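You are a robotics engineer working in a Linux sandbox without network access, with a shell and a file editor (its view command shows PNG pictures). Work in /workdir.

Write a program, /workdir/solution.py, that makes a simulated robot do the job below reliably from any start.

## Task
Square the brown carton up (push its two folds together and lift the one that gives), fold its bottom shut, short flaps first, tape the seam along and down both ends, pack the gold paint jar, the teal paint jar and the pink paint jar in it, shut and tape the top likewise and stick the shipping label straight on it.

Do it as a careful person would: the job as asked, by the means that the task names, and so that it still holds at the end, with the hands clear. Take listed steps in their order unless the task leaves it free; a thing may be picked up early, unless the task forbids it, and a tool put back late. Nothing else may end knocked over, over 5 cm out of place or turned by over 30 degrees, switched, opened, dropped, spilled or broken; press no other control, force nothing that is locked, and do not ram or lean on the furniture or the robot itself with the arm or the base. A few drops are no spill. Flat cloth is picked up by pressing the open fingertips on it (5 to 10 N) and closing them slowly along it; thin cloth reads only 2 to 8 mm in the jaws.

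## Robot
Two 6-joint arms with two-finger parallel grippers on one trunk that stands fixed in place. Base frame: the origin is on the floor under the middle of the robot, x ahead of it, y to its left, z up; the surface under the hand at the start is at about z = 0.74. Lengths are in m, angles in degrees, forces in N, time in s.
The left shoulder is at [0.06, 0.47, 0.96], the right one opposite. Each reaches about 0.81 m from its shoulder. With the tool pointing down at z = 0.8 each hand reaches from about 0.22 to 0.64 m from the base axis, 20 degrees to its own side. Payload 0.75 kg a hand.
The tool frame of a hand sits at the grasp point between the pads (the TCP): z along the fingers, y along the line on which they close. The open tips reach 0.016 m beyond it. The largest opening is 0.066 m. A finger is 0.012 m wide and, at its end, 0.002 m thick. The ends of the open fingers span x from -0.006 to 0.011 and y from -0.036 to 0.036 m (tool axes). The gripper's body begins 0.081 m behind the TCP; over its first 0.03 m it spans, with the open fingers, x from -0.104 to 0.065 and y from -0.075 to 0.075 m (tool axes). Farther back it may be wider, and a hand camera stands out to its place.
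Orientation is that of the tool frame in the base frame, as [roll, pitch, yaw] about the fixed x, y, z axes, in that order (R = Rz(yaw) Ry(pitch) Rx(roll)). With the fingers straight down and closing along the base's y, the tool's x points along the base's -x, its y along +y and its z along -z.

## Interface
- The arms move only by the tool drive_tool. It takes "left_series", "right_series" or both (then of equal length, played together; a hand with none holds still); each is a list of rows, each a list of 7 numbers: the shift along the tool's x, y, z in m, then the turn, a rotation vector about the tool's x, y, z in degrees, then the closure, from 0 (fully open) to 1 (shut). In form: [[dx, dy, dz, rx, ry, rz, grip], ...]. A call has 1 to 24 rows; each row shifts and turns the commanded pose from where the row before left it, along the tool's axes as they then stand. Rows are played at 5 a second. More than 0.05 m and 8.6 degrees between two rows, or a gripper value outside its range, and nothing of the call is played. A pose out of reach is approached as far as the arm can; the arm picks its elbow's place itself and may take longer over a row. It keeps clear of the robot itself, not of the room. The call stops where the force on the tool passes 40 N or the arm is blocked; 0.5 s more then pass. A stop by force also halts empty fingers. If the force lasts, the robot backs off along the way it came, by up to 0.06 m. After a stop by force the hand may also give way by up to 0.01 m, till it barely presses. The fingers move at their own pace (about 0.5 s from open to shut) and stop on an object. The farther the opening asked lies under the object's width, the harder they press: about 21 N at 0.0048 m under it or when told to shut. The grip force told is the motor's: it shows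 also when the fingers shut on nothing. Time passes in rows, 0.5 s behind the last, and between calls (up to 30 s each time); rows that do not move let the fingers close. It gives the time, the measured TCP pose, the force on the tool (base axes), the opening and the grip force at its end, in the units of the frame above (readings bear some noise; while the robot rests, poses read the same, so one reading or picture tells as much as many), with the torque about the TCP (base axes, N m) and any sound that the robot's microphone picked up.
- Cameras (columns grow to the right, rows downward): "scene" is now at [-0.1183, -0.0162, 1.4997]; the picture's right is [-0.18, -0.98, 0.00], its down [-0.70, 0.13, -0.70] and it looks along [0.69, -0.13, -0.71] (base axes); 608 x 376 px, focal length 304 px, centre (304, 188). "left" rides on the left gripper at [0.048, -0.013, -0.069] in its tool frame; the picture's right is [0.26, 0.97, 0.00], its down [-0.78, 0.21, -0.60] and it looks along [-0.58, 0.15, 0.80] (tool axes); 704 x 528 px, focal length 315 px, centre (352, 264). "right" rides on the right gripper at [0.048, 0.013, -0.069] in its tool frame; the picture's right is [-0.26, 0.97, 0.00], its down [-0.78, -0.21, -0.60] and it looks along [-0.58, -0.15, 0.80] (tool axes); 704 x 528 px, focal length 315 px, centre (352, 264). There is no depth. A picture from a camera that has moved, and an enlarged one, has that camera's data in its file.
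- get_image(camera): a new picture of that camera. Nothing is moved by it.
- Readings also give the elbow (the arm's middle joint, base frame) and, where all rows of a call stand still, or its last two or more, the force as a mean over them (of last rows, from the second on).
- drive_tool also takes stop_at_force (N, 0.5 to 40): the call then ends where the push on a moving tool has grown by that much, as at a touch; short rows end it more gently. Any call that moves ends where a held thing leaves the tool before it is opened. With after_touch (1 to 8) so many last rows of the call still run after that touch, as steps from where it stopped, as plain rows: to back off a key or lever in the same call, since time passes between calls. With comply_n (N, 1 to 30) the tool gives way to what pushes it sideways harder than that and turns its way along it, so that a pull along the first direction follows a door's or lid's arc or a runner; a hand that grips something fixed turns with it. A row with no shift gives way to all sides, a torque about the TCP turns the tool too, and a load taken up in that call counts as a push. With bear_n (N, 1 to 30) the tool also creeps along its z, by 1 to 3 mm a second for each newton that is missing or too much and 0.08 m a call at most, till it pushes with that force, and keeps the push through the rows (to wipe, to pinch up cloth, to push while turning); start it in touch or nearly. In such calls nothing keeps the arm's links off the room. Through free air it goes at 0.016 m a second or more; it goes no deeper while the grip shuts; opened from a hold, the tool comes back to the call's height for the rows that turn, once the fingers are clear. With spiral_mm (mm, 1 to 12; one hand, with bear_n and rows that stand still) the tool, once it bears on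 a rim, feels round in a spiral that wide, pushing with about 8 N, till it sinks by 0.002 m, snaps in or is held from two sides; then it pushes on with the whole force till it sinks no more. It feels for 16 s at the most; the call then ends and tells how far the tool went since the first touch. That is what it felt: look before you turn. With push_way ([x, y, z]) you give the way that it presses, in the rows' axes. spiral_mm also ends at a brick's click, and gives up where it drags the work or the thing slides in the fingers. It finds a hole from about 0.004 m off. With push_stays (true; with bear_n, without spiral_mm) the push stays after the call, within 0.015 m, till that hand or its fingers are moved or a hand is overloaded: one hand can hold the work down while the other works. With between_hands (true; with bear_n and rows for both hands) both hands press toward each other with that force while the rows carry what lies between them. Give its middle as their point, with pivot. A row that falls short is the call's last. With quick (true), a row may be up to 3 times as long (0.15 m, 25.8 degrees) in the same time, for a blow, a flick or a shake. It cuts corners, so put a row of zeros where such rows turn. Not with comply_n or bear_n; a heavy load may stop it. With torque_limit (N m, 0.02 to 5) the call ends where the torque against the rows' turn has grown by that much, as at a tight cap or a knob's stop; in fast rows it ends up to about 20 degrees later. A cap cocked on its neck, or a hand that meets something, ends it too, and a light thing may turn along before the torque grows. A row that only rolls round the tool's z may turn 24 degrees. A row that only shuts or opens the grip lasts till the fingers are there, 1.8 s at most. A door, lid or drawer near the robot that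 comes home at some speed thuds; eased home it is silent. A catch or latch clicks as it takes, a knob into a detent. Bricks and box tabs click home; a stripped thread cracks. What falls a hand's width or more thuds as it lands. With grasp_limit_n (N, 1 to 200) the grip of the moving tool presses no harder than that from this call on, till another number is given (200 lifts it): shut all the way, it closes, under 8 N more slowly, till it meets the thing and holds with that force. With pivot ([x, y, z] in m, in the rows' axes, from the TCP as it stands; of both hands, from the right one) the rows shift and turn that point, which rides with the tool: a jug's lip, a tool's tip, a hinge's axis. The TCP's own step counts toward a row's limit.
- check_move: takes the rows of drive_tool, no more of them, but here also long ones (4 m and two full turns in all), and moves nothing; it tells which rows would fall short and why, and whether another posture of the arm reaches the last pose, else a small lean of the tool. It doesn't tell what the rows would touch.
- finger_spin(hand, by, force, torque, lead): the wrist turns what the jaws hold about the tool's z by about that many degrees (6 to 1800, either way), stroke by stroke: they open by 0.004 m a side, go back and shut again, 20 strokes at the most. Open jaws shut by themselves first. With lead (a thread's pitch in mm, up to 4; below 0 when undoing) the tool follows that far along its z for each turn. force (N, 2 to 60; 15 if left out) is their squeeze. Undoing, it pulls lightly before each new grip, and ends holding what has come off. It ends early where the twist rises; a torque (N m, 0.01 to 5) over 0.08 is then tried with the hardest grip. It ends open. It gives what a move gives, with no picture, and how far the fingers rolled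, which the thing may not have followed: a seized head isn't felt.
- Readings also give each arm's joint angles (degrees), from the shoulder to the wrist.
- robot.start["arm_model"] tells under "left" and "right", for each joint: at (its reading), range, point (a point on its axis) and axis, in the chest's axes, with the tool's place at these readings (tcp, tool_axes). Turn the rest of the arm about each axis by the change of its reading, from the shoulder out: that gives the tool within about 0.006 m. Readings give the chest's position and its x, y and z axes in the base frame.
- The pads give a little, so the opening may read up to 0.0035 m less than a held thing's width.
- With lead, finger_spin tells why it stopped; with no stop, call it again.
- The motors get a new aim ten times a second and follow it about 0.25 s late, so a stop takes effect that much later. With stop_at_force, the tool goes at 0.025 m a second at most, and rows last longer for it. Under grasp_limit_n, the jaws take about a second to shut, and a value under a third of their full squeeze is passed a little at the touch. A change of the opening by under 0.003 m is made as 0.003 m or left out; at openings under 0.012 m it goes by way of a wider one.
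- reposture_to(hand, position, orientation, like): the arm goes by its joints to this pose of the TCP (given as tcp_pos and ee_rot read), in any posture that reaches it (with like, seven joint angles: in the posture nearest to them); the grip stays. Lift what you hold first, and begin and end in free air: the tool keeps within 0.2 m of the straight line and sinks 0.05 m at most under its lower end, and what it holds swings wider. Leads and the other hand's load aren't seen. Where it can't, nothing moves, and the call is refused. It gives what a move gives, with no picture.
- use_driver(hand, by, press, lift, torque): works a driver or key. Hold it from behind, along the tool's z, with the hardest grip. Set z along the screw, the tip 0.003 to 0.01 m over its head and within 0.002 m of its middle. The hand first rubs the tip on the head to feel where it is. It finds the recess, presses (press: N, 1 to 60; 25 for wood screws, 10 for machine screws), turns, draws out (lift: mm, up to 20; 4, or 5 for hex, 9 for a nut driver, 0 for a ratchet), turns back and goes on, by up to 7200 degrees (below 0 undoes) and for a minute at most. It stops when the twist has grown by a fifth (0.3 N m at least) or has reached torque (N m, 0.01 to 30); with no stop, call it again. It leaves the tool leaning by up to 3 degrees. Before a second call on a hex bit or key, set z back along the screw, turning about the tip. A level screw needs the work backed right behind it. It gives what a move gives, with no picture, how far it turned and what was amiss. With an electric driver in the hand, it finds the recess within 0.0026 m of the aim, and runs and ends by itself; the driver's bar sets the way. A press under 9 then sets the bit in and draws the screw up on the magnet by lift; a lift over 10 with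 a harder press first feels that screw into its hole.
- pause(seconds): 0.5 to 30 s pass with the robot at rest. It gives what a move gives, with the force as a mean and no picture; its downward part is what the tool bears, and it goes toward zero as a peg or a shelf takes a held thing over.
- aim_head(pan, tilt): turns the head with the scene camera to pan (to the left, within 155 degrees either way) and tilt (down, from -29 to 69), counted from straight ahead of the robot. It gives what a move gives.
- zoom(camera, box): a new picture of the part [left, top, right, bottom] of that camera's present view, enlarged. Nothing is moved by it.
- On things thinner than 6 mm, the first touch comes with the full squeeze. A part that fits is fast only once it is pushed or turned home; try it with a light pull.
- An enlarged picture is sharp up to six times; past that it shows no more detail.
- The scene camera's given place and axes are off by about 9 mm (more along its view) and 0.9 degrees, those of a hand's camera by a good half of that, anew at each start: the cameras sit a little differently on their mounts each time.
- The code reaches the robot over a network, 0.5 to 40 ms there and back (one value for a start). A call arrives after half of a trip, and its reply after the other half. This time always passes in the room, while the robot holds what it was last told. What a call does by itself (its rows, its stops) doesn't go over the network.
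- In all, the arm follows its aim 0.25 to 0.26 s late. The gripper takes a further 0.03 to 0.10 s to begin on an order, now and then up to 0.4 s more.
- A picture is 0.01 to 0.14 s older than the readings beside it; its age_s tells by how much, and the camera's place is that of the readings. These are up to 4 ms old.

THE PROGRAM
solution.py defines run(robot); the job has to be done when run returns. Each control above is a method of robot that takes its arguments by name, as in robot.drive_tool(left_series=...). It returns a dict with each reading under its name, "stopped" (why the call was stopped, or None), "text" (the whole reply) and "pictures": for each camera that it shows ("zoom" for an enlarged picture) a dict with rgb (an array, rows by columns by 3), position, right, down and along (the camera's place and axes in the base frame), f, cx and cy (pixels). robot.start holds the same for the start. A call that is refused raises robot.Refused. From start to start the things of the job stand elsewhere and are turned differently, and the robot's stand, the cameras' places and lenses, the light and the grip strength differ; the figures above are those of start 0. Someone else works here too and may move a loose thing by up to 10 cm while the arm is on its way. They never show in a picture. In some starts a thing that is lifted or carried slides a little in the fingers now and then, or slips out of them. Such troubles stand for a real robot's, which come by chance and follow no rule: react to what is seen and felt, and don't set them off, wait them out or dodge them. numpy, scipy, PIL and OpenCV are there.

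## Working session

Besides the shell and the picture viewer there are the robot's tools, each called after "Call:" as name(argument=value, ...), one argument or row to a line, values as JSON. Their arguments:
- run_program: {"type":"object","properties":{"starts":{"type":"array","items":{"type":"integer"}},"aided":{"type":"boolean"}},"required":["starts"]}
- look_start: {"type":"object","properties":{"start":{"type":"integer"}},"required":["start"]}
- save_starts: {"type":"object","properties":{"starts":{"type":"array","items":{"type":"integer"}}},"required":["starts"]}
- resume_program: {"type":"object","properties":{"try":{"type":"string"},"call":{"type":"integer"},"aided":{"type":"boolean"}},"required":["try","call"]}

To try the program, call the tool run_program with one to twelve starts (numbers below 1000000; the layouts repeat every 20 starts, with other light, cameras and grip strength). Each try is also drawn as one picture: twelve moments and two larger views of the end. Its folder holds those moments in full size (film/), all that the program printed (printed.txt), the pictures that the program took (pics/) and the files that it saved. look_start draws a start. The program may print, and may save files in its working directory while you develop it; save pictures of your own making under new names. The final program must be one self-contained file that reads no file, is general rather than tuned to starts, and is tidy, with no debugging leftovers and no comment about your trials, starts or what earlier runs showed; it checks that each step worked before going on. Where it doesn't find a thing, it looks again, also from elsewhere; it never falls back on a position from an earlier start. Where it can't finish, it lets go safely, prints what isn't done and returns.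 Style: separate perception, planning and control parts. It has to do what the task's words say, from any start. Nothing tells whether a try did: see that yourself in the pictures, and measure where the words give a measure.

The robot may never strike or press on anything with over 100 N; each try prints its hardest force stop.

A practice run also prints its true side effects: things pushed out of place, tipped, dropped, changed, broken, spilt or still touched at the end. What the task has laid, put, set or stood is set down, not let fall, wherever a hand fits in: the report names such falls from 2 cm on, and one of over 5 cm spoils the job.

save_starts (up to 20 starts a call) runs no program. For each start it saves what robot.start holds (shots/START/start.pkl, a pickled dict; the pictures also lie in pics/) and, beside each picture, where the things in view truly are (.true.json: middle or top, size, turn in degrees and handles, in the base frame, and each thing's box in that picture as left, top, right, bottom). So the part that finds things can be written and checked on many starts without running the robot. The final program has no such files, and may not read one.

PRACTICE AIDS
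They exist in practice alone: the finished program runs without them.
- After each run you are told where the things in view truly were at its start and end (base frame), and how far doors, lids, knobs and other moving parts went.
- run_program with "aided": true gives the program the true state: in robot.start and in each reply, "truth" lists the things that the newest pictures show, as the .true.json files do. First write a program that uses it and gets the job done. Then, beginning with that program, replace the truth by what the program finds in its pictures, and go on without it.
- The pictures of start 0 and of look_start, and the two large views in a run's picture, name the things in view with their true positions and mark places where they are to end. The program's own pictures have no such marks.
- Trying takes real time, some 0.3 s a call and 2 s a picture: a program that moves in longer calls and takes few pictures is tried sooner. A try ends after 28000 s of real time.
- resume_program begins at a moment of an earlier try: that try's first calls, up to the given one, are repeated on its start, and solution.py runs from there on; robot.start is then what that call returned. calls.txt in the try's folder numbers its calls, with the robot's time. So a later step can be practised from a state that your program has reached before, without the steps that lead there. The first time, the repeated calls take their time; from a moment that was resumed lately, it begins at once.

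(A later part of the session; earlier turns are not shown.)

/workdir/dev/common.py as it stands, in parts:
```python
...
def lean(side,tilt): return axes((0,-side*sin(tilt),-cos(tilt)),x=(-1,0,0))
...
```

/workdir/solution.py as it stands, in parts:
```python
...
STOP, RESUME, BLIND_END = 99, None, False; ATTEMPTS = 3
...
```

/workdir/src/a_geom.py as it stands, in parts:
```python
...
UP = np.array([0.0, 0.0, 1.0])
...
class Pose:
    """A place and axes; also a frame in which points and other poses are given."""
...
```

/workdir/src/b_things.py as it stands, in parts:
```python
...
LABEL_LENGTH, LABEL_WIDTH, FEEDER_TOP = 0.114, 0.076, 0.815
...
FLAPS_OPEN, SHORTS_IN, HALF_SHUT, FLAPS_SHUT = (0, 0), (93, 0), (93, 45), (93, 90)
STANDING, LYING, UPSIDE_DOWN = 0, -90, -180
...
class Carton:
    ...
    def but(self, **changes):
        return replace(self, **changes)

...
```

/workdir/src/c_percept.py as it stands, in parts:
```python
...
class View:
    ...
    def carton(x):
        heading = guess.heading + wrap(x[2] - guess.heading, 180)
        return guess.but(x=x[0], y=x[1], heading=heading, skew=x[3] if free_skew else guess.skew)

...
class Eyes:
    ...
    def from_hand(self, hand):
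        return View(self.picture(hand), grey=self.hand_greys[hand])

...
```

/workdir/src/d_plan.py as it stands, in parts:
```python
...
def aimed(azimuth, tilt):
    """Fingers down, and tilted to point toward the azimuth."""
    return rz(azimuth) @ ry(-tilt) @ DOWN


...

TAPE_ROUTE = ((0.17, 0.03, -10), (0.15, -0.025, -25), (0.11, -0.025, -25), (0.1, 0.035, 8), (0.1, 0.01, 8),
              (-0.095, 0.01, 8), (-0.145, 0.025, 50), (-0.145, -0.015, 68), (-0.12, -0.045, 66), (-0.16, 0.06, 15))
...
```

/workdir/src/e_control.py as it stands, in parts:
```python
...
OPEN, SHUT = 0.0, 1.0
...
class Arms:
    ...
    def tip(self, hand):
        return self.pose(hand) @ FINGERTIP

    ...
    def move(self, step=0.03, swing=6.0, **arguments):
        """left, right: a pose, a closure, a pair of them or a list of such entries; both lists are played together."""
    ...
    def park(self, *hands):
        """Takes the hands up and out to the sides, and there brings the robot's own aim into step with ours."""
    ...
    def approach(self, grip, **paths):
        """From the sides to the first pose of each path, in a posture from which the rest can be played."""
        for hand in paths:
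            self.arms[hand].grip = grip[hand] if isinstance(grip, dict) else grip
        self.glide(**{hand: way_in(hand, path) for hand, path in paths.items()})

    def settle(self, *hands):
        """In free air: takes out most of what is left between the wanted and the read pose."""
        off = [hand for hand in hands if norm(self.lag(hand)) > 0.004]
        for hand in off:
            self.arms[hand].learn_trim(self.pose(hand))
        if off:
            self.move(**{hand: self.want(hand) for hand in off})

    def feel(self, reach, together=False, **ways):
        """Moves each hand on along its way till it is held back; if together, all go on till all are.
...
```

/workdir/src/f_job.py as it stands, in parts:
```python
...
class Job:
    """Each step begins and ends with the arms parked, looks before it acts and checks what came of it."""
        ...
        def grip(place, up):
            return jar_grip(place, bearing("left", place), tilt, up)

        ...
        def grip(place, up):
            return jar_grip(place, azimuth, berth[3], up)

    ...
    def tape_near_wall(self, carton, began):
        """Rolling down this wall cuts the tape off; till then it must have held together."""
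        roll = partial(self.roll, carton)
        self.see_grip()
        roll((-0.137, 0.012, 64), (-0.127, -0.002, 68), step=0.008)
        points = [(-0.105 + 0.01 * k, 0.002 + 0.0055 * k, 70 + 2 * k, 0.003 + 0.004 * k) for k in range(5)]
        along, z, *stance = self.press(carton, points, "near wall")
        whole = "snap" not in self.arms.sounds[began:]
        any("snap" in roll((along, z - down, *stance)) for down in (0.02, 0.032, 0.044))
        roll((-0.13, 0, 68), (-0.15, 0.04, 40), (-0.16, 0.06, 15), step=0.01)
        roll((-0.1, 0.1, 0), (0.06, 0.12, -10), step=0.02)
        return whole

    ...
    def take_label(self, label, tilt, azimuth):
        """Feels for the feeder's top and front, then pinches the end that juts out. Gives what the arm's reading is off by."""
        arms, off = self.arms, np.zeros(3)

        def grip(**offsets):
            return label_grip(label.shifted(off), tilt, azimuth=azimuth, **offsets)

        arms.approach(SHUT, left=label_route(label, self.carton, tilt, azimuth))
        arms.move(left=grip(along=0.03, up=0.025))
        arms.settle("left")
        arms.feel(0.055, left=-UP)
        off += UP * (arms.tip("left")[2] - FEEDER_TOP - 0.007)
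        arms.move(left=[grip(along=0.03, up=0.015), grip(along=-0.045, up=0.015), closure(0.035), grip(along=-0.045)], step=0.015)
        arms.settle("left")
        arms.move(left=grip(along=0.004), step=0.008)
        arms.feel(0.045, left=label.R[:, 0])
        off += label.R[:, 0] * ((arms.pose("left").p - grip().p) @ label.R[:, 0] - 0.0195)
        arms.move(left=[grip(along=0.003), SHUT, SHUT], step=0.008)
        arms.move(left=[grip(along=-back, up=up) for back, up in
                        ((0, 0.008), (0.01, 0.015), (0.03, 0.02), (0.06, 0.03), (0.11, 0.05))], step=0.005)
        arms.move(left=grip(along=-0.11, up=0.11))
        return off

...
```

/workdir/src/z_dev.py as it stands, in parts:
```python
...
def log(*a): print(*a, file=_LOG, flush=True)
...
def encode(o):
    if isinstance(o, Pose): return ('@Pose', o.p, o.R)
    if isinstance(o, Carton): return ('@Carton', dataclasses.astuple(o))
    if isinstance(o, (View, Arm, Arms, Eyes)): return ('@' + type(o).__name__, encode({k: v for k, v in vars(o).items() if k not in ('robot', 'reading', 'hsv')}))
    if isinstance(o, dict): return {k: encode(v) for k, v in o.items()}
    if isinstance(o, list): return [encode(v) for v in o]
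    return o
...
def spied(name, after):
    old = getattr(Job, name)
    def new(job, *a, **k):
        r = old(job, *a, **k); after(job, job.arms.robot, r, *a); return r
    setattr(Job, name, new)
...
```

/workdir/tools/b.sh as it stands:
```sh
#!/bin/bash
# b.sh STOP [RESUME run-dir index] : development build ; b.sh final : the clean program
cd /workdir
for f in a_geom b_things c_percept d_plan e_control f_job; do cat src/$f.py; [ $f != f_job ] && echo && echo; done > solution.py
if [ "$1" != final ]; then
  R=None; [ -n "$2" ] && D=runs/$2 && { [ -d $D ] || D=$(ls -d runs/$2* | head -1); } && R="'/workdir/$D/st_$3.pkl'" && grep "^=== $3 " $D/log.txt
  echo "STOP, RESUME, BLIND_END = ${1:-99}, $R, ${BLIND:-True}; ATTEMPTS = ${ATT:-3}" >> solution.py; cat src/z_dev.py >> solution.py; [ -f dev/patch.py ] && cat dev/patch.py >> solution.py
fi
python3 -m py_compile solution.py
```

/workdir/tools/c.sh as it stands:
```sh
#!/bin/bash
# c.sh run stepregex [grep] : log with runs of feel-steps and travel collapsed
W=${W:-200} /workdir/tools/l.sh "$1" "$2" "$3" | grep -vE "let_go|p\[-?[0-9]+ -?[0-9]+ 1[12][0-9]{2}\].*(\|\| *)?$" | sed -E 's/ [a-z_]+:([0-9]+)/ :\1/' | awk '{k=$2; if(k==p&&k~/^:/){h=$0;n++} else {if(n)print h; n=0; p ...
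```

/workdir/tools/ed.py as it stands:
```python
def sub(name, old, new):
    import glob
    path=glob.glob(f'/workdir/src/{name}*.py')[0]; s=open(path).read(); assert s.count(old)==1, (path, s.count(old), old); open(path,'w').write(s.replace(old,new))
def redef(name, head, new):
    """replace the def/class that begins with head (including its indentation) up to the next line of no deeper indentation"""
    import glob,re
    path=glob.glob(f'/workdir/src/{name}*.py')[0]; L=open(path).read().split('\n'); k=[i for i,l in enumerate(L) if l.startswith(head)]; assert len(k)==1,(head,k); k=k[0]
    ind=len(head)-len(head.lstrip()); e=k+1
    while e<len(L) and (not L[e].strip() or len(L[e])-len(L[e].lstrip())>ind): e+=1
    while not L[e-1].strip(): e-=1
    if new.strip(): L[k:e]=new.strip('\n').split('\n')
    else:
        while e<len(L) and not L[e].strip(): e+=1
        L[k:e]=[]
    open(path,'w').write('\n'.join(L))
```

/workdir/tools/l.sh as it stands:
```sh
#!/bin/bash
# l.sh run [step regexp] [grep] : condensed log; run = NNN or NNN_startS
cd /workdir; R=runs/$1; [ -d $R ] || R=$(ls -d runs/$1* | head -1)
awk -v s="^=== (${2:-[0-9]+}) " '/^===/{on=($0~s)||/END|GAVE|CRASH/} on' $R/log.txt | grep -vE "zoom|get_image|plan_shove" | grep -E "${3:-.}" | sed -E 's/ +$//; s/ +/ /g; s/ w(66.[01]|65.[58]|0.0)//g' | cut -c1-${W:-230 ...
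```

```bash
cd /workdir && tools/c.sh 108_start65 17 | sed -E 's/\|\| C[^r]*hrt[^l]*(l[bt]f=[0-9]+ |r[bt]f=[0-9]+ ?)*//' | cut -c1-150 | head -40; for r in runs/108* runs/104*; do grep -B3 -A1 -E "^#[0-9]+ !! heard: rip" $r/log.txt | grep -E "roller\[-1[0-9]{2} .*lean[67]" -o -h >/dev/null; awk '/roller\[/{match($0,/roller\[[^]]*\] lean-?[0-9]+/); cur=substr($0,RSTART+6,RLENGTH-6); split(cur,a,"lean"); lean=a[2]+0; if(lean>55){ s=s " " a[1]} else if(s!=""){print FILENAME, s; s=""}} /heard:/{if(s!="") s=s ($0~/snap/?"S":"r")}' $r/log.txt | sed 's/runs.//; s/.log.txt//; s/\] /]/g'; done
```

```text
=== 17 stick the label on (after call 631, t=1203.4, real 2000)
>> find_label [615 72 815] 18 [0 0 18]
>> saw label [615 72] 18 ERR [-3 0 0] 0.0
>> saw carton [375 -115] h53.5 roll0 sk0.0 fl90 ERR [-4 -1 1] h0.7 sk0.5
>> plan_label [32.261, -10.15] strain 0.00 (1s)
#636 :2033 |l p[267 815 1318] e[-2 0 -1] F[-5 -2 -8] label[618 72 815] yaw18 tilt0 z[814 816]
#638 :2033 |l p[589 70 883] e[-3 1 -1] F[1 -1 3] label[618 72 815] yaw18 tilt0 z[814 816]
#639 :2034 |l p[589 71 843] e[-3 1 -6] F[-10 11 4] label[618 72 815] yaw18 tilt0 z[814 816]
#640 :2035 |l p[592 67 850] e[0 -3 1] F[-4 3 -2] label[618 72 815] yaw18 tilt0 z[814 816]
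#641 :2036 |l p[594 65 850] e[1 -4 4] F[-4 6 3] label[618 72 815] yaw18 tilt0 z[814 816]
#642 :2036 |l p[594 65 850] e[1 -4 6] F[-5 6 3] label[618 72 815] yaw18 tilt0 z[814 816]
#643 :2038 |l p[522 45 843] e[1 -1 -1] F[-6 6 4] w35.0 label[618 72 815] yaw18 tilt0 z[814 816]
#644 :2040 |l p[569 60 846] e[2 -1 3] F[-10 11 4] w35.0 label[618 72 815] yaw18 tilt0 z[814 816]
#645 :2041 |l p[571 60 846] e[1 -2 3] F[-10 10 3] w35.0 label[618 72 815] yaw18 tilt0 z[814 816]
#665 :2041 |l p[613 74 846] e[1 -2 2] F[-12 11 3] w35.0 label[618 72 815] yaw18 tilt0 z[814 816]
>> SAYS Trying to stick the label on: a hand felt nothing where it should.
>> find_label [616 73 815] 18 [0 0 18]
>> saw label [616 73] 18 ERR [-2 1 0] 0.0
>> saw carton [376 -115] h53.5 roll0 sk0.0 fl90 ERR [-3 -1 2] h0.7 sk0.5
>> plan_label [32.211, -9.977] strain 0.00 (0s)
#677 :2033 |l p[589 70 881] e[-3 0 -3] F[0 -1 4] label[618 72 815] yaw18 tilt0 z[814 816]
#678 :2034 |l p[589 71 843] e[-4 1 -5] F[-6 7 3] label[618 72 815] yaw18 tilt0 z[814 816]
#679 :2035 |l p[592 69 848] e[0 -1 -1] F[-10 10 2] label[618 72 815] yaw18 tilt0 z[814 816]
#680 :2036 |l p[592 68 848] e[0 -2 2] F[-9 10 4] label[618 72 815] yaw18 tilt0 z[814 816]
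#685 :2036 |l p[594 67 841] e[2 -3 5] F[-3 3 3] label[618 72 815] yaw18 tilt0 z[814 816]
#686 :2038 |l p[522 46 834] e[1 -1 0] F[-6 9 4] w35.0 label[618 72 815] yaw18 tilt0 z[814 816]
#687 :2040 |l p[569 59 836] e[2 -3 3] F[-9 10 3] w35.0 label[618 72 815] yaw18 tilt0 z[814 816]
#688 :2041 |l p[571 60 836] e[1 -2 3] F[-10 10 3] w35.0 label[618 72 815] yaw18 tilt0 z[814 816]
#708 :2041 |l p[612 74 836] e[1 -2 2] F[-10 11 4] w35.0 label[618 72 815] yaw18 tilt0 z[814 816]
>> SAYS Trying to stick the label on: a hand felt nothing where it should.
>> find_label [616 73 815] 18 [0 0 18]
>> saw label [616 73] 18 ERR [-2 1 0] -0.2
>> saw carton [375 -115] h53.5 roll0 sk0.0 fl90 ERR [-4 -1 2] h0.7 sk0.5
>> plan_label [32.211, -9.977] strain 0.00 (1s)
#720 :2033 |l p[589 67 882] e[-3 -2 -2] F[2 -2 4] label[618 72 815] yaw18 tilt0 z[814 816]
#721 :2034 |l p[589 68 846] e[-4 -1 -3] F[-3 3 4] label[618 72 815] yaw18 tilt0 z[814 816]
#722 :2035 |l p[594 69 850] e[1 -1 1] F[-10 11 4] label[618 72 815] yaw18 tilt0 z[814 816]
#723 :2036 |l p[594 68 847] e[2 -1 1] F[-10 11 3] label[618 72 815] yaw18 tilt0 z[814 816]
#737 :2036 |l p[595 69 820] e[2 0 4] F[-8 8 4] label[618 72 815] yaw18 tilt0 z[814 816]
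#738 :2038 |l p[521 45 814] e[0 -2 2] F[-7 8 4] w35.0 label[618 72 815] yaw18 tilt0 z[814 816]
108_start61  [-144 -2 6] [-127 2 -21] [-125 2 -27]r [-124 7 -42]r [-125 6 -56] [-124 5 -67]
108_start61  [-150 -11 6] [-128 -4 -14] [-125 -5 -21]r [-124 -3 -39]r [-125 -5 -54]S
108_start64  [-149 -13 -1] [-128 -2 -19] [-126 2 -29]r [-125 4 -46]r [-125 3 -60] [-124 4 -70]
108_start64  [-149 -20 5] [-128 5 -14] [-126 6 -25]r [-127 6 -43]r [-126 8 -55]S
108_start65  [-146 -11 22] [-138 -4 -8] [-125 2 -9] [-124 2 -9]r [-125 4 -27]r [-125 3 -38]r [-125 4 -51]
108_start65  [-142 -7 23] [-138 -6 -1] [-121 -1 6] [-106 4 14]r [-99 5 15] [-95 5 15] [-92 7 15]
108_start65  [-137 -7 22] [-132 -2 -2] [-125 3 -4]r [-124 4 -21]r [-125 5 -34] [-125 6 -46]r
108_start66  [-158 -3 16] [-134 -3 -13] [-124 -3 -21] [-125 1 -28]r [-125 1 -44]r [-125 2 -58] [-124 1 -67]
108_start66  [-159 -1 21] [-135 2 -10] [-125 5 -18] [-125 1 -24] [-126 -3 -26]r [-127 -8 -51]S
108_start67  [-134 -17 0] [-128 -2 -17] [-124 5 -24]r [-125 7 -41]r [-125 5 -53] [-124 6 -63]
108_start67  [-137 -24 7] [-129 -3 -11] [-124 0 -19]r [-125 0 -38]r [-124 1 -50]S
108_start68  [-152 0 9] [-132 0 -18] [-126 3 -26]r [-125 4 -43]r [-125 2 -56] [-125 2 -69]
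108_start68  [-159 -10 16] [-132 1 -11] [-124 1 -16] [-125 2 -25]r [-125 4 -43]r [-125 3 -57]S
108_start70  [-161 -12 7] [-131 -9 -18] [-126 -6 -22]r [-126 -7 -42]r [-126 -6 -55] [-126 -8 -69]
108_start70  [-166 -20 9] [-130 0 -19] [-126 3 -22]r [-126 3 -42]r [-126 -2 -57]S
108_start71  [-146 -17 7] [-138 -6 -15] [-125 -1 -13] [-125 2 -15]r [-125 5 -33]r [-125 5 -45]r [-125 5 -57]
108_start71  [-145 -19 13] [-142 0 -10] [-125 8 -9] [-126 7 -12]r [-125 8 -28]r [-125 9 -41]r [-125 8 -53]S
108_start73  [-137 -7 18] [-135 -6 -7] [-126 -1 -11]r [-124 -2 -27]r [-125 -2 -41]r [-125 0 -51]
108_start73  [-142 -11 18] [-131 -7 -2] [-124 -7 -8]r [-126 -6 -28]r [-125 -4 -39]r [-124 -6 -52]S
108_start75  [-149 -21 -2] [-135 3 -27] [-125 9 -30]r [-124 7 -48]r [-125 7 -59] [-125 8 -71]
108_start75  [-149 -23 -1] [-136 5 -24] [-126 9 -28]r [-125 10 -44]r [-125 10 -56]S
108_start78  [-153 -33 -6] [-132 -1 -32] [-126 4 -39]r [-125 6 -56] [-125 6 -70] [-126 8 -80]
108_start78  [-142 -35 -3] [-136 7 -28] [-126 10 -32]r [-125 10 -50]S
108_start80  [-136 -3 8] [-128 -1 -10] [-126 6 -20]r [-125 7 -38]r [-125 6 -51] [-126 5 -62]
108_start80  [-134 -12 15] [-130 -5 -7] [-125 -5 -16]r [-126 -4 -34]r [-125 -4 -46]r [-125 -4 -59]S
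104_start43  [-164 15 34] [-130 0 -5] [-124 -2 -7]r [-125 -1 -27]r [-125 -1 -38] [-126 1 -53]r
104_start43  [-172 1 32] [-128 -3 0] [-125 -7 -6]r [-125 -7 -26]r [-124 -6 -38]r [-125 -5 -45]
104_start44  [-143 -18 5] [-126 1 -20] [-125 1 -30]r [-124 1 -44]r [-124 1 -57] [-126 1 -70]
104_start44  [-150 -20 8] [-133 1 -16] [-124 0 -22]r [-125 2 -41]r [-125 1 -54]S
104_start49  [-121 -11 12] [-125 4 -15] [-124 7 -26]S [-125 9 -44]r [-125 9 -56] [-125 13 -68]
104_start49  [-124 -16 10] [-125 -6 -11] [-125 -5 -23]r [-125 -3 -39]r [-125 -2 -50] [-124 -4 -63]
104_start49  [-126 -16 17] [-132 -9 -6] [-124 -7 -9]r [-124 -5 -26]r [-124 -5 -38]r [-125 -4 -51]S
104_start52  [-144 -10 15] [-128 -4 -11] [-125 -8 -23]r [-125 -9 -43]r [-126 -10 -56] [-124 -9 -67]
104_start52  [-144 -7 18] [-129 -11 -7] [-125 -6 -16]r [-124 -7 -33] [-125 -4 -47] [-124 -4 -57]S
104_start54  [-139 -6 12] [-126 -6 -16] [-126 -1 -23]r [-125 -1 -38]r [-124 2 -50] [-125 0 -62]
104_start54  [-144 -14 15] [-129 -8 -9] [-125 -4 -16]r [-124 -5 -37]r [-125 -5 -49]S
104_start55  [-147 -17 3] [-130 -4 -24] [-126 0 -34]r [-125 2 -48]r [-124 0 -62] [-124 0 -74]
104_start55  [-154 -26 4] [-133 -5 -23] [-125 -3 -29]r [-126 -4 -47]S
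104_start56  [-146 -14 0] [-131 -4 -18] [-125 -3 -25]r [-126 -1 -43]r [-126 -1 -55] [-126 -2 -67]
104_start56  [-141 -20 0] [-129 -4 -17] [-126 -4 -25]r [-126 -5 -45]r [-126 -6 -58]S
104_start57  [-150 -25 -11] [-130 7 -42] [-126 3 -50]r [-126 6 -68] [-126 7 -79] [-126 6 -90]
104_start57  [-153 -32 -10] [-130 -1 -38] [-125 -3 -45]r [-125 -4 -63]S
104_start59  [-154 -1 24] [-130 3 -7] [-126 -1 -13]r [-124 0 -30]r [-125 0 -44]r [-125 2 -56]
104_start59  [-159 -4 26] [-132 -4 -3] [-126 -8 -10]r [-126 -7 -29]r [-127 -8 -43]r [-126 -11 -49]S
104_start59  [-158 0 30] [-129 -2 -3] [-125 -6 -9]r [-125 -7 -29]r [-126 -7 -44]r [-125 -8 -48]S
104_start60  [-135 13 10] [-133 15 -14] [-126 18 -20] [-125 18 -23] [-126 28 -25] [-129 23 -29] [-133 27 -32]
104_start60  [-132 -29 8] [-130 -4 -12] [-125 -3 -22]r [-125 -4 -39]r [-124 -3 -50] [-124 -3 -62]
104_start60  [-132 -5 17] [-133 1 -7] [-126 9 -17]r [-125 10 -32]r [-125 10 -45]r [-125 10 -57]
104_start60  [-131 -13 13] [-132 -10 -7] [-125 -10 -13]r [-124 -6 -32]r [-125 -8 -45]r [-125 -6 -56]S
104_start62  [-133 -13 6] [-131 -2 -15] [-125 -1 -23]r [-125 -1 -42]r [-125 1 -53] [-126 -2 -65]
104_start62  [-130 -18 8] [-132 -8 -14] [-126 -4 -19]r [-126 -2 -36] [-125 -3 -48]S
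```

```bash
cd /workdir && python3 - <<'EOF'
import glob,re,numpy as np
rows=[]
for r in sorted(glob.glob('runs/108*')+glob.glob('runs/104*')):
    L=open(r+'/log.txt').read().split('\n'); errs=[]
    for k,l in enumerate(L):
        if 'saw grip' in l and 'ERR' in l:
            m=re.search(r'saw grip \[(.*?)\] pitch(\d+) roller \[(.*?)\] ERR \[(.*?)\]',l); g,ro,err=(np.array(m[i].split(),int) for i in (1,3,4))
            if ro[0]>-100: errs.append(err); continue
            n=[x for x in L[k+1:k+4] if 'roller[' in x][0]; t=np.array(re.search(r'roller\[(.*?)\]',n)[1].split(),int); e=np.array(re.search(r' e\[(.*?)\]',n)[1].split(),int)
            top=[x for x in L[:k] if re.search(r'roller\[-[5-9]\d .* lean(\d|1\d) ',x)][-1]; et=np.array(re.search(r' e\[(.*?)\]',top)[1].split(),int)
            rows.append((t[2],e[2],err[2],errs[-1][2],err[0],t[0],g[0],int(m[2]),et[2]))
            print(r[5:],'true',t,'lag',e,'err',err,'err top',errs[-1],'grip',g,m[2]) if abs(t[2]+15)>11 else 0
R=np.array(rows); print(len(R)); print('mean',R.mean(0).round(1)); print('sd',R.std(0).round(1)); print(np.corrcoef(R.T)[0].round(2),np.corrcoef(R.T)[2].round(2))
EOF
```

```text
104_start43 true [-128   -3    0] lag [-2 -3 -8] err [-7 -3 -9] err top [-18  -3 -15] grip [-179   33   -9] 51Traceback (most recent call last):
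  File "<stdin>", line 10, in <module>
IndexError: list index out of range
```

```bash
cd /workdir && python3 - <<'EOF'
import glob,re,numpy as np
rows=[]
for r in sorted(glob.glob('runs/108*')+glob.glob('runs/104*')):
    L=open(r+'/log.txt').read().split('\n'); errs=[]
    for k,l in enumerate(L):
        if 'saw grip' in l and 'ERR' in l:
            m=re.search(r'saw grip \[(.*?)\] pitch(\d+) roller \[(.*?)\] ERR \[(.*?)\]',l); g,ro,err=(np.array(m[i].split(),int) for i in (1,3,4))
            if ro[0]>-100: errs.append(err); continue
            try:
                n=[x for x in L[k+1:k+4] if 'roller[' in x][0]; t=np.array(re.search(r'roller\[(.*?)\]',n)[1].split(),int); e=np.array(re.search(r' e\[(.*?)\]',n)[1].split(),int)
                top=[x for x in L[:k] if re.search(r'\|r .*roller\[-[5-9]\d .* lean(\d|1\d) ',x)][-1]; et=np.array(re.search(r' e\[(.*?)\]',top)[1].split(),int)
            except IndexError: continue
            rows.append((t[2],e[2],err[2],errs[-1][2],err[0],t[0],g[0],int(m[2]),et[2]))
            print(r[5:],'true',t,'lag',e,'err',err,'err top',errs[-1],'grip',g,m[2]) if abs(t[2]+15)>11 else 0
R=np.array(rows); print(len(R)); print('mean',R.mean(0).round(1)); print('sd',R.std(0).round(1)); print(np.corrcoef(R.T)[0].round(2),np.corrcoef(R.T)[2].round(2))
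EOF
```

```text
104_start43 true [-128   -3    0] lag [-2 -3 -8] err [-7 -3 -9] err top [-18  -3 -15] grip [-179   33   -9] 51
104_start59 true [-132   -4   -3] lag [-2 -2 -6] err [-7 -3 -9] err top [-18  -4 -11] grip [-190   34   -9] 51
104_start59 true [-129   -2   -3] lag [ 0 -2 -8] err [-7 -4 -8] err top [-20  -3 -13] grip [-188   33   -9] 50
108_start65 true [-138   -6   -1] lag [ 0 -1 -9] err [  2   4 -14] err top [-1  2 -9] grip [-198   29   -1] 40
108_start65 true [-132   -2   -2] lag [-1 -3 -7] err [-1 -3 -8] err top [-2 -2 -5] grip [-192   27   -2] 38
108_start73 true [-131   -7   -2] lag [-1 -4 -7] err [ 1  3 -7] err top [-12  -2  -4] grip [-193   32   -6] 51
108_start75 true [-135    3  -27] lag [ -1   0 -11] err [ 6 -4 10] err top [ 7  9 -9] grip [-198   35   -9] 38
108_start78 true [-132   -1  -32] lag [-1 -2 -7] err [ -2 -17  21] err top [  8   4 -13] grip [-200   35  -11] 43
108_start78 true [-136    7  -28] lag [ 1 -2 -7] err [  2 -17  18] err top [  4   4 -10] grip [-203   32  -10] 35
49
mean [ -13.    -8.2    0.    -6.2   -0.7 -131.2 -194.    45.     6. ]
sd [7.3 1.6 7.3 3.8 3.7 3.6 5.9 5.5 3. ]
[ 1.    0.11 -0.94  0.07 -0.11 -0.01  0.2   0.15 -0.53] [-0.94  0.16  1.   -0.11  0.05  0.05 -0.17 -0.17  0.51]
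```

```bash
cd /workdir && python3 - <<'EOF'
exec(open('tools/ed.py').read())
sub('f_','(-0.127, -0.002, 68), step=0.008)','(-0.127, -0.008, 68), step=0.008)')
sub('f_','0.002 + 0.0055 * k, 70','-0.004 + 0.0055 * k, 70')
sub('f_','''        arms.move(left=grip(along=0.03, up=0.025))
        arms.settle("left")
        arms.feel(0.055, left=-UP)
        off += UP * (arms.tip("left")[2] - FEEDER_TOP - 0.007)
''','''        arms.move(left=grip(along=0.03, up=0.04))
        arms.settle("left")
        arms.move(left=grip(along=0.03, up=0.02), step=0.008)
        arms.feel(0.05, left=-UP)
        off += UP * (arms.tip("left")[2] - FEEDER_TOP - 0.007)
''')
EOF
tools/c.sh 108_start71 5 | cut -c1-190; tools/c.sh 108_start65 2 | cut -c1-190; for r in runs/108*; do echo $r $(grep -E "^=== (6|7) |saw carton" $r/log.txt | awk '/=== 6/{on=1} /=== 7/{on=0} on&&/saw/{print $8}' | tr '\n' ' '); done
```

```text
=== 5 stand the carton up (after call 138, t=222.2, real 325)
>> saw carton [429 -97] h-11.2 roll-90 sk41.9 fl0 ERR [-4 -1 1] h-0.3 sk-1.3
>> plan_standing C[375 17]h30 strain 0.00 (1s)
#141 :1781 |l p[214 829 1379] e[-1 0 -1] F[-2 0 -3]
#143 :1781 |l p[293 8 860] e[-1 -1 0] F[1 -2 4] || C[433 -96 799] hrt[-11 -90 0] sk43
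#144 :1782 |l p[306 13 842] e[0 -1 -1] F[0 -4 4]
#147 :1785 |l p[335 40 903] e[-1 -1 0] F[0 0 -6] || C[463 -113 798] hrt[-19 -90 0] sk44
>> SAYS Trying to stand the carton up: the carton is not in the hand.
>> saw carton [461 -114] h-19.1 roll-90 sk43.4 fl0 ERR [-3 -1 0] h0.1 sk-1.1
>> plan_standing C[375 40]h30 strain 0.00 (0s)
#157 :1781 |l p[341 9 859] e[-1 1 1] F[1 -3 3] w65.9 || C[463 -113 798] hrt[-19 -90 0] sk44
#158 :1782 |l p[353 12 839] e[-1 1 -2] F[-1 -1 3] w65.9
#161 :1785 |l p[375 39 903] e[-1 0 0] F[-1 2 -6] w2.5 || C[467 -80 851] hrt[-12 -75 -2] sk15
#162 :1788 |l p[329 146 980] e[1 0 -3] F[14 -10 0] w2.5 || C[371 40 870] hrt[29 1 3] sk28 lbf=-5
#163 :1789 |l p[329 147 979] e[1 1 -2] F[7 -5 0] w2.5 || C[372 42 869] hrt[30 1 3] sk28 lbf=-5
#167 :1789 |l p[328 146 976] e[0 0 4] F[6 -4 16] w2.5 || C[373 41 866] hrt[30 0 2] sk28 btf=3 lbf=-7
#168 :1790 |l p[330 147 1025] e[1 1 -2] F[-1 0 -6] w65.7 || C[373 38 864] hrt[28 0 0] sk29
>> saw carton [369 38] h29.5 roll0 sk29.5 fl0 ERR [-4 0 -1] h1.1 sk0.7
=== 19 END (after call 638, t=1205.0, real 1948)
=== 2 move the teal jar aside (after call 31, t=50.7, real 80)
>> saw teal [325 73] ERR [-4 -1] tilt 0
>> plan_parking [0.364, 0.58, 0.74] strain 0.00 (2s)
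#34 :1619 |l p[329 68 1007] e[1 0 -1] F[1 -1 4] || C[429 -238 747] hrt[-4 -90 0] sk88
#35 :1619 |l p[323 74 901] e[-2 1 0] F[1 0 4] || C[429 -238 746] hrt[-4 -90 0] sk88
#36 :1620 |l p[323 73 841] e[-2 0 0] F[1 -1 3]
#38 :1625 |l p[318 65 820] e[-1 -9 19] F[-3 0 23]
>> SAYS Trying to move the teal jar aside: the jar is not in the hand.
>> saw teal [344 73] ERR [-4 -2] tilt 0
>> plan_parking [0.364, 0.58, 0.74] strain 0.00 (1s)
#47 :1619 |l p[348 66 973] e[0 -2 1] F[1 -1 4] || C[429 -238 746] hrt[-4 -90 0] sk88
#48 :1619 |l p[344 71 901] e[0 -2 0] F[2 -1 3]
#49 :1620 |l p[342 73 840] e[-1 -1 -1] F[1 -2 3]
#51 :1625 |l p[337 75 801] e[0 0 0] F[-1 1 7] w44.7
#52 :1641 |l p[365 580 886] e[1 0 0] F[-8 -4 -2] w44.7 ||
#53 :1647 |l p[362 580 819] e[-2 0 -2] F[2 0 4] w44.7
#54 :1648 |l p[364 582 850] e[0 2 -1] F[-1 0 -8]
=== 19 END (after call 799, t=1430.2, real 2326)
runs/108_start61 sk25.0 sk5.6
runs/108_start64 sk26.5 sk4.1
runs/108_start65 sk30.6 sk0.0
runs/108_start66 sk25.0 sk8.6 sk8.2 sk4.9
runs/108_start67 sk23.9 sk4.1
runs/108_start68 sk27.6 sk6.4 sk6.8 sk3.8
runs/108_start70 sk25.4 sk7.1 sk6.8 sk4.9
runs/108_start71 sk29.1 sk0.4
runs/108_start73 sk26.5 sk2.2
runs/108_start75 sk25.4 sk9.4 sk9.4 sk6.0
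runs/108_start78 sk26.9 sk6.4 sk6.4 sk3.4
runs/108_start80 sk32.5 sk1.5
```

```bash
cd /workdir && for r in runs/108*; do grep -E "tip_over:1842" $r/log.txt | sed -E "s/^#[0-9]+ [^ ]+/${r:9}/; s/ w0.0//g; s/ (bb|fb|lb|rb)f=[0-9]+//g" | cut -c1-170; done; for r in runs/108*; do awk '/roller\[/{match($0,/roller\[[^]]*\] lean-?[0-9]+/); cur=substr($0,RSTART+6,RLENGTH-6); split(cur,a,"lean"); lean=a[2]+0; split(substr(a[1],2),b," "); if(lean<-12 && b[1]<140 && b[1]>100){ s=s " " a[1]} else if(s!="" && lean>0){print FILENAME, s; s=""}} /heard:/{if(s!="") s=s ($0~/snap/?"S":"r")}' $r/log.txt | sed 's/runs.108_start//; s/.log.txt//; s/\] /]/g'; done
```

```text
start61 |l p[408 95 864] e[12 2 -11] F[-12 15 2] |r p[425 -157 869] e[-4 -6 -4] F[1 -11 4] || C[384 -33 829] hrt[4 -76 0] sk0 
start64 |l p[407 84 864] e[10 11 -10] F[-13 16 3] |r p[420 -169 869] e[-1 -16 -4] F[-1 -13 4] || C[411 -42 822] hrt[4 -90 2] sk2 
start65 |l p[412 94 863] e[11 13 -11] F[-8 14 3] |r p[436 -158 879] e[5 -18 7] F[6 -13 10] || C[415 -33 818] hrt[12 -90 0] sk-0 
start66 |l p[411 95 875] e[15 2 1] F[-7 12 8] |r p[424 -160 868] e[-5 -9 -5] F[-7 -13 4] || C[410 -34 818] hrt[-1 -90 0] sk1 
start67 |l p[415 94 866] e[13 15 -8] F[-12 18 4] |r p[432 -159 869] e[1 -20 -4] F[6 -13 4] || C[416 -35 829] hrt[6 -80 1] sk-0 
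start68 |l p[408 96 865] e[12 3 -9] F[-12 14 3] |r p[426 -159 870] e[-3 -7 -3] F[4 -10 4] || C[395 -34 818] hrt[4 -90 0] sk-1 
start70 |l p[414 86 916] e[18 -4 42] r[-4 -3 1] F[-11 16 34] |r p[431 -167 878] e[2 -17 5] F[2 -22 14] || C[401 -43 818] hrt[7 -90 0] sk-0 
start71 |l p[405 94 864] e[8 11 -11] F[-14 16 2] |r p[428 -158 868] e[0 -15 -5] F[5 -11 3] || C[396 -33 822] hrt[8 -92 1] sk0 
start73 |l p[411 94 875] e[14 8 1] F[-10 18 11] |r p[426 -160 867] e[-2 -15 -6] F[4 -13 3] || C[417 -33 818] hrt[2 -90 0] sk-0 
start75 |l p[424 56 878] e[12 8 5] F[-10 16 12] |r p[434 -198 868] e[1 -17 -4] F[-7 -16 2] || C[418 -71 823] hrt[2 -85 0] sk2 
start78 |l p[407 93 863] e[9 14 -11] F[-16 20 3] |r p[432 -156 879] e[5 -17 6] F[4 -17 12] || C[394 -38 825] hrt[11 -80 0] sk-2 
start80 |l p[407 92 864] e[11 4 -10] F[-12 16 3] |r p[428 -157 870] e[-1 -10 -3] F[-6 -16 5] || C[396 -33 819] hrt[10 -90 0] sk1 
61  [130 5 -33] [127 1 -33] [128 2 -35] [127 1 -36] [128 0 -37]r [127 -1 -56]r [127 3 -37]r [127 2 -5]r
61  [128 -1 -30] [126 0 -30] [127 -2 -31] [127 -2 -33]r [127 -2 -49]r [126 -5 -34]S [127 -4 -2]r [138 0 12]
64  [128 2 -25] [127 3 -25] [128 2 -29]r [127 1 -49]r [126 -2 -32]r [126 1 1]r
64  [126 -6 -25] [128 -4 -27]r [127 -6 -43]r [127 -8 -31]r [122 -7 6]r [132 -6 16]
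65  [128 2 -24] [126 2 -25]r [127 4 -42]r [125 2 -27]r [117 3 9]r [129 4 17]
65  [126 1 -18] [126 2 -21]r [128 1 -38] [126 2 -24] [108 2 13]r [127 1 21]
65  [127 0 -18] [127 -2 -19]r [128 0 -35] [127 2 -22] [108 1 15]r [129 2 24]
66  [126 0 -29] [128 -2 -31] [127 0 -32] [127 -1 -35] [128 -1 -38]r [127 -4 -56] [127 -5 -40] [129 -3 -9] [138 -1 10] [126 -7 -64] [127 -3 -44] [127 -5 -14]r [137 -4 9]
66  [127 -2 -30] [128 -4 -32] [127 -5 -35] [127 -5 -37] [128 -5 -40]r [128 -6 -55]S [126 -8 -41] [127 -6 -9] [135 0 8] [126 -5 -59]S [125 -7 -43]S [128 -7 -11]r [132 -2 8]
67  [126 3 -23] [128 3 -25] [126 2 -26]r [126 1 -42]r [127 0 -31]r [119 -1 7]r [134 3 16]
67  [127 -4 -22] [126 -5 -23]r [127 -1 -39]r [126 -1 -25] [121 -2 8]r [129 0 21]
68  [127 -1 -31] [127 -1 -32] [127 0 -34] [129 -3 -36]r [128 -3 -58] [127 -4 -36] [127 -1 -5]r
68  [126 -4 -28] [127 -5 -29] [126 -5 -31]r [125 -6 -49]S [127 -7 -34] [126 -5 0] [127 -9 -53]S [127 -8 -37] [128 -6 -5] [137 -4 10] [127 -8 -56]S [128 -7 -42]S [127 -6 -6]r [136 -6 10]
70  [126 0 -27] [126 0 -29] [127 0 -31]r [128 -2 -50]r [128 -2 -36]r [127 -2 -2]r [133 1 9]
70  [128 -3 -26] [127 -4 -26]r [125 -4 -43]r [127 -1 -30]r [120 -1 7]r [128 2 15]
71  [126 -4 -22] [127 -5 -26]r [128 -4 -42]r [128 -5 -29]r [118 -4 8]r [132 -4 16]
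71  [127 -5 -25]r [128 -5 -40]r [127 -8 -26] [116 -7 10]r [128 -4 17]
73  [128 6 -31] [126 6 -30] [126 4 -32] [127 3 -34]r [127 3 -52] [128 4 -35] [125 5 2] [128 3 -53]r [127 0 -39]r [126 4 -4]r
73  [126 2 -28] [127 3 -29] [128 1 -31] [126 -1 -31]r [126 1 -49]S [127 1 -34]S [127 1 0]r [139 4 9]
75  [126 -5 -21] [128 -5 -25]r [128 -4 -43]r [128 -5 -28]r [114 -4 13]r [130 -1 20]
75  [126 -11 -18] [126 -10 -19]r [126 -9 -34] [128 -10 -24] [107 -7 17]r [130 -5 25]
78  [127 -9 -29]r [128 -7 -47]r [127 -8 -32]r [120 -8 6]r [125 -4 15]
78  [128 -8 -22]r [128 -8 -38] [128 -8 -26]r [113 -6 14]r [124 -5 23]
80  [127 0 -28] [126 0 -28] [127 -1 -32]r [127 0 -46]r [128 0 -34]r [126 -2 -3]r [138 1 10]
80  [127 -1 -21] [128 1 -25]r [127 3 -39]r [127 3 -27] [122 -2 7]r [134 0 17]
```

```bash
cd /workdir && python3 - <<'EOF'
exec(open('tools/ed.py').read())
sub('d_','''TAPE_ROUTE = (''','''def far_wall_lookout(carton):
    """From here the right hand's camera sees the wall that the head does not."""
    return carton.rim @ Pose((0.22, -0.07, 0.1), aimed(150, 0))


TAPE_ROUTE = (''')
EOF
cat > dev/patch.py <<'EOF'
def _far(job, spy, r, *a):
    job.arms.approach(OPEN, right=[far_wall_lookout(job.carton if job.carton.roll == STANDING else job.carton.but(roll=STANDING, flaps=FLAPS_SHUT, other_flaps=FLAPS_OPEN))])
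    v = job.eyes.from_hand('right'); job.arms.park('right')
    pickle.dump((encode(v), encode(job.carton)), open(f'far_{spy.n}.pkl', 'wb'))
spied('shut_and_tape', _far)
if RESUME: Job.stick_label = lambda job: _far(job, job.arms.robot, None)
EOF
ATT=3 BLIND=False tools/b.sh 99 104_start62 17
```

```text
=== 17 stick the label on (after call 530, t=1058.2, real 1612)
```

Call:
resume_program(
  try="runs/104_start62",
  call=530,
  aided=true,
)

```text
start 62: the program ran to its end; ended at 1079 s after 6 calls; force stops 0; side effects: none; picture: runs/109_start62/film.png
truly, at the start (base frame, m): brown carton middle [0.378, -0.175, 0.742], turned -90.0 degrees; gold paint jar middle [0.423, 0.154, 0.772], turned 150.0 degrees; brown carton inside top [0.336, -0.175, 0.818], turned -90.0 degrees; teal paint jar middle [0.307, 0.054, 0.772], turned 155.0 degrees; pink paint jar middle [0.405, -0.013, 0.772], turned -124.0 degrees; shipping label middle [0.52, 0.08, 0.815], turned -90.0 degrees; brown carton back wall middle [0.378, -0.325, 0.751], turned to 178.0 degrees (shut 90.0, open 0.0); brown carton back top flap middle [0.464, -0.325, 0.751], turned to 0.0 degrees (shut 90.0, open 0.0); brown carton left wall middle [0.378, -0.14, 0.748], turned to 2.0 degrees (shut 90.0, open 0.0); brown carton front top flap middle [0.464, -0.175, 0.742], turned to 0.0 degrees (shut 90.0, open 0.0); brown carton back bottom flap middle [0.292, -0.325, 0.751], turned to 0.0 degrees (shut 90.0, open 0.0); brown carton left top flap middle [0.46, -0.14, 0.748], turned to 0.0 degrees (shut 90.0, open 0.0); label feeder middle [0.546, 0.08, 0.777], turned -90.0 degrees; brown carton front bottom flap middle [0.292, -0.175, 0.742], turned to 0.0 degrees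 (shut 90.0, open 0.0); brown carton left bottom flap middle [0.296, -0.14, 0.748], turned to 0.0 degrees (shut 90.0, open 0.0); purple t-shirt middle [0.349, 0.303, 0.761], its own corners (two of the hem, then the upper outer ends) [[0.306, 0.295, 0.745], [0.292, 0.322, 0.742], [0.335, 0.258, 0.741], [0.292, 0.376, 0.741]], the middle of its top edge [0.388, 0.292, 0.746], 27% lying open
truly, at the end (base frame, m): brown carton middle [0.411, -0.065, 0.79], turned -41.0 degrees; shipping label middle [0.52, 0.08, 0.815], turned -90.0 degrees; light switch rocker middle [0.735, 0.5, 1.143], turned to 7.0 degrees (shut -7.0, open 7.0)
truly, parts that move: brown carton back wall turns from 90 (shut) to 0 (open) degrees: 178 at the start, 90.7 to 178 on the way, 90.7 at the end; brown carton back top flap turns from 90 (shut) to 0 (open) degrees: 0 at the start, 0 to 90.6 on the way, 90.6 at the end; brown carton left wall turns from 90 (shut) to 0 (open) degrees: 2 at the start, 2 to 89.3 on the way, 89.3 at the end; brown carton front top flap turns from 90 (shut) to 0 (open) degrees: 0 at the start, 0 to 91 on the way, 91 at the end; brown carton back bottom flap turns from 90 (shut) to 0 (open) degrees: 0 at the start, 0 to 0 on the way, 0 at the end; brown carton left top flap turns from 90 (shut) to 0 (open) degrees: 0 at the start, 0 to 102.4 on the way, 102.4 at the end; brown carton front bottom flap turns from 90 (shut) to 0 (open) degrees: 0 at the start, 0 to 0 on the way, 0 at the end; brown carton left bottom flap turns from 90 (shut) to 0 (open) degrees: 0 at the start, 0 to 0 on the way, 0 at the end
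```

```bash
cd /workdir && ls runs | tail -5 && ls runs/109_start62/pics | tail && cat dev/patch.py && cat tools/b.sh && wc -l src/*
```

```text
108_start73
108_start75
108_start78
108_start80
109_start62
586_zoom.json
586_zoom.png
590_right.json
590_right.png
def _far(job, spy, r, *a):
    job.arms.approach(OPEN, right=[far_wall_lookout(job.carton if job.carton.roll == STANDING else job.carton.but(roll=STANDING, flaps=FLAPS_SHUT, other_flaps=FLAPS_OPEN))])
    v = job.eyes.from_hand('right'); job.arms.park('right')
    pickle.dump((encode(v), encode(job.carton)), open(f'far_{spy.n}.pkl', 'wb'))
spied('shut_and_tape', _far)
if RESUME: Job.stick_label = lambda job: _far(job, job.arms.robot, None)
#!/bin/bash
# b.sh STOP [RESUME run-dir index] : development build ; b.sh final : the clean program
cd /workdir
for f in a_geom b_things c_percept d_plan e_control f_job; do cat src/$f.py; [ $f != f_job ] && echo && echo; done > solution.py
if [ "$1" != final ]; then
  R=None; [ -n "$2" ] && D=runs/$2 && { [ -d $D ] || D=$(ls -d runs/$2* | head -1); } && R="'/workdir/$D/st_$3.pkl'" && grep "^=== $3 " $D/log.txt
  echo "STOP, RESUME, BLIND_END = ${1:-99}, $R, ${BLIND:-True}; ATTEMPTS = ${ATT:-3}" >> solution.py; cat src/z_dev.py >> solution.py; [ -f dev/patch.py ] && cat dev/patch.py >> solution.py
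fi
python3 -m py_compile solution.py
   184 src/a_geom.py
   161 src/b_things.py
   414 src/c_percept.py
   532 src/d_plan.py
   213 src/e_control.py
   642 src/f_job.py
   161 src/z_dev.py
  2307 total
```

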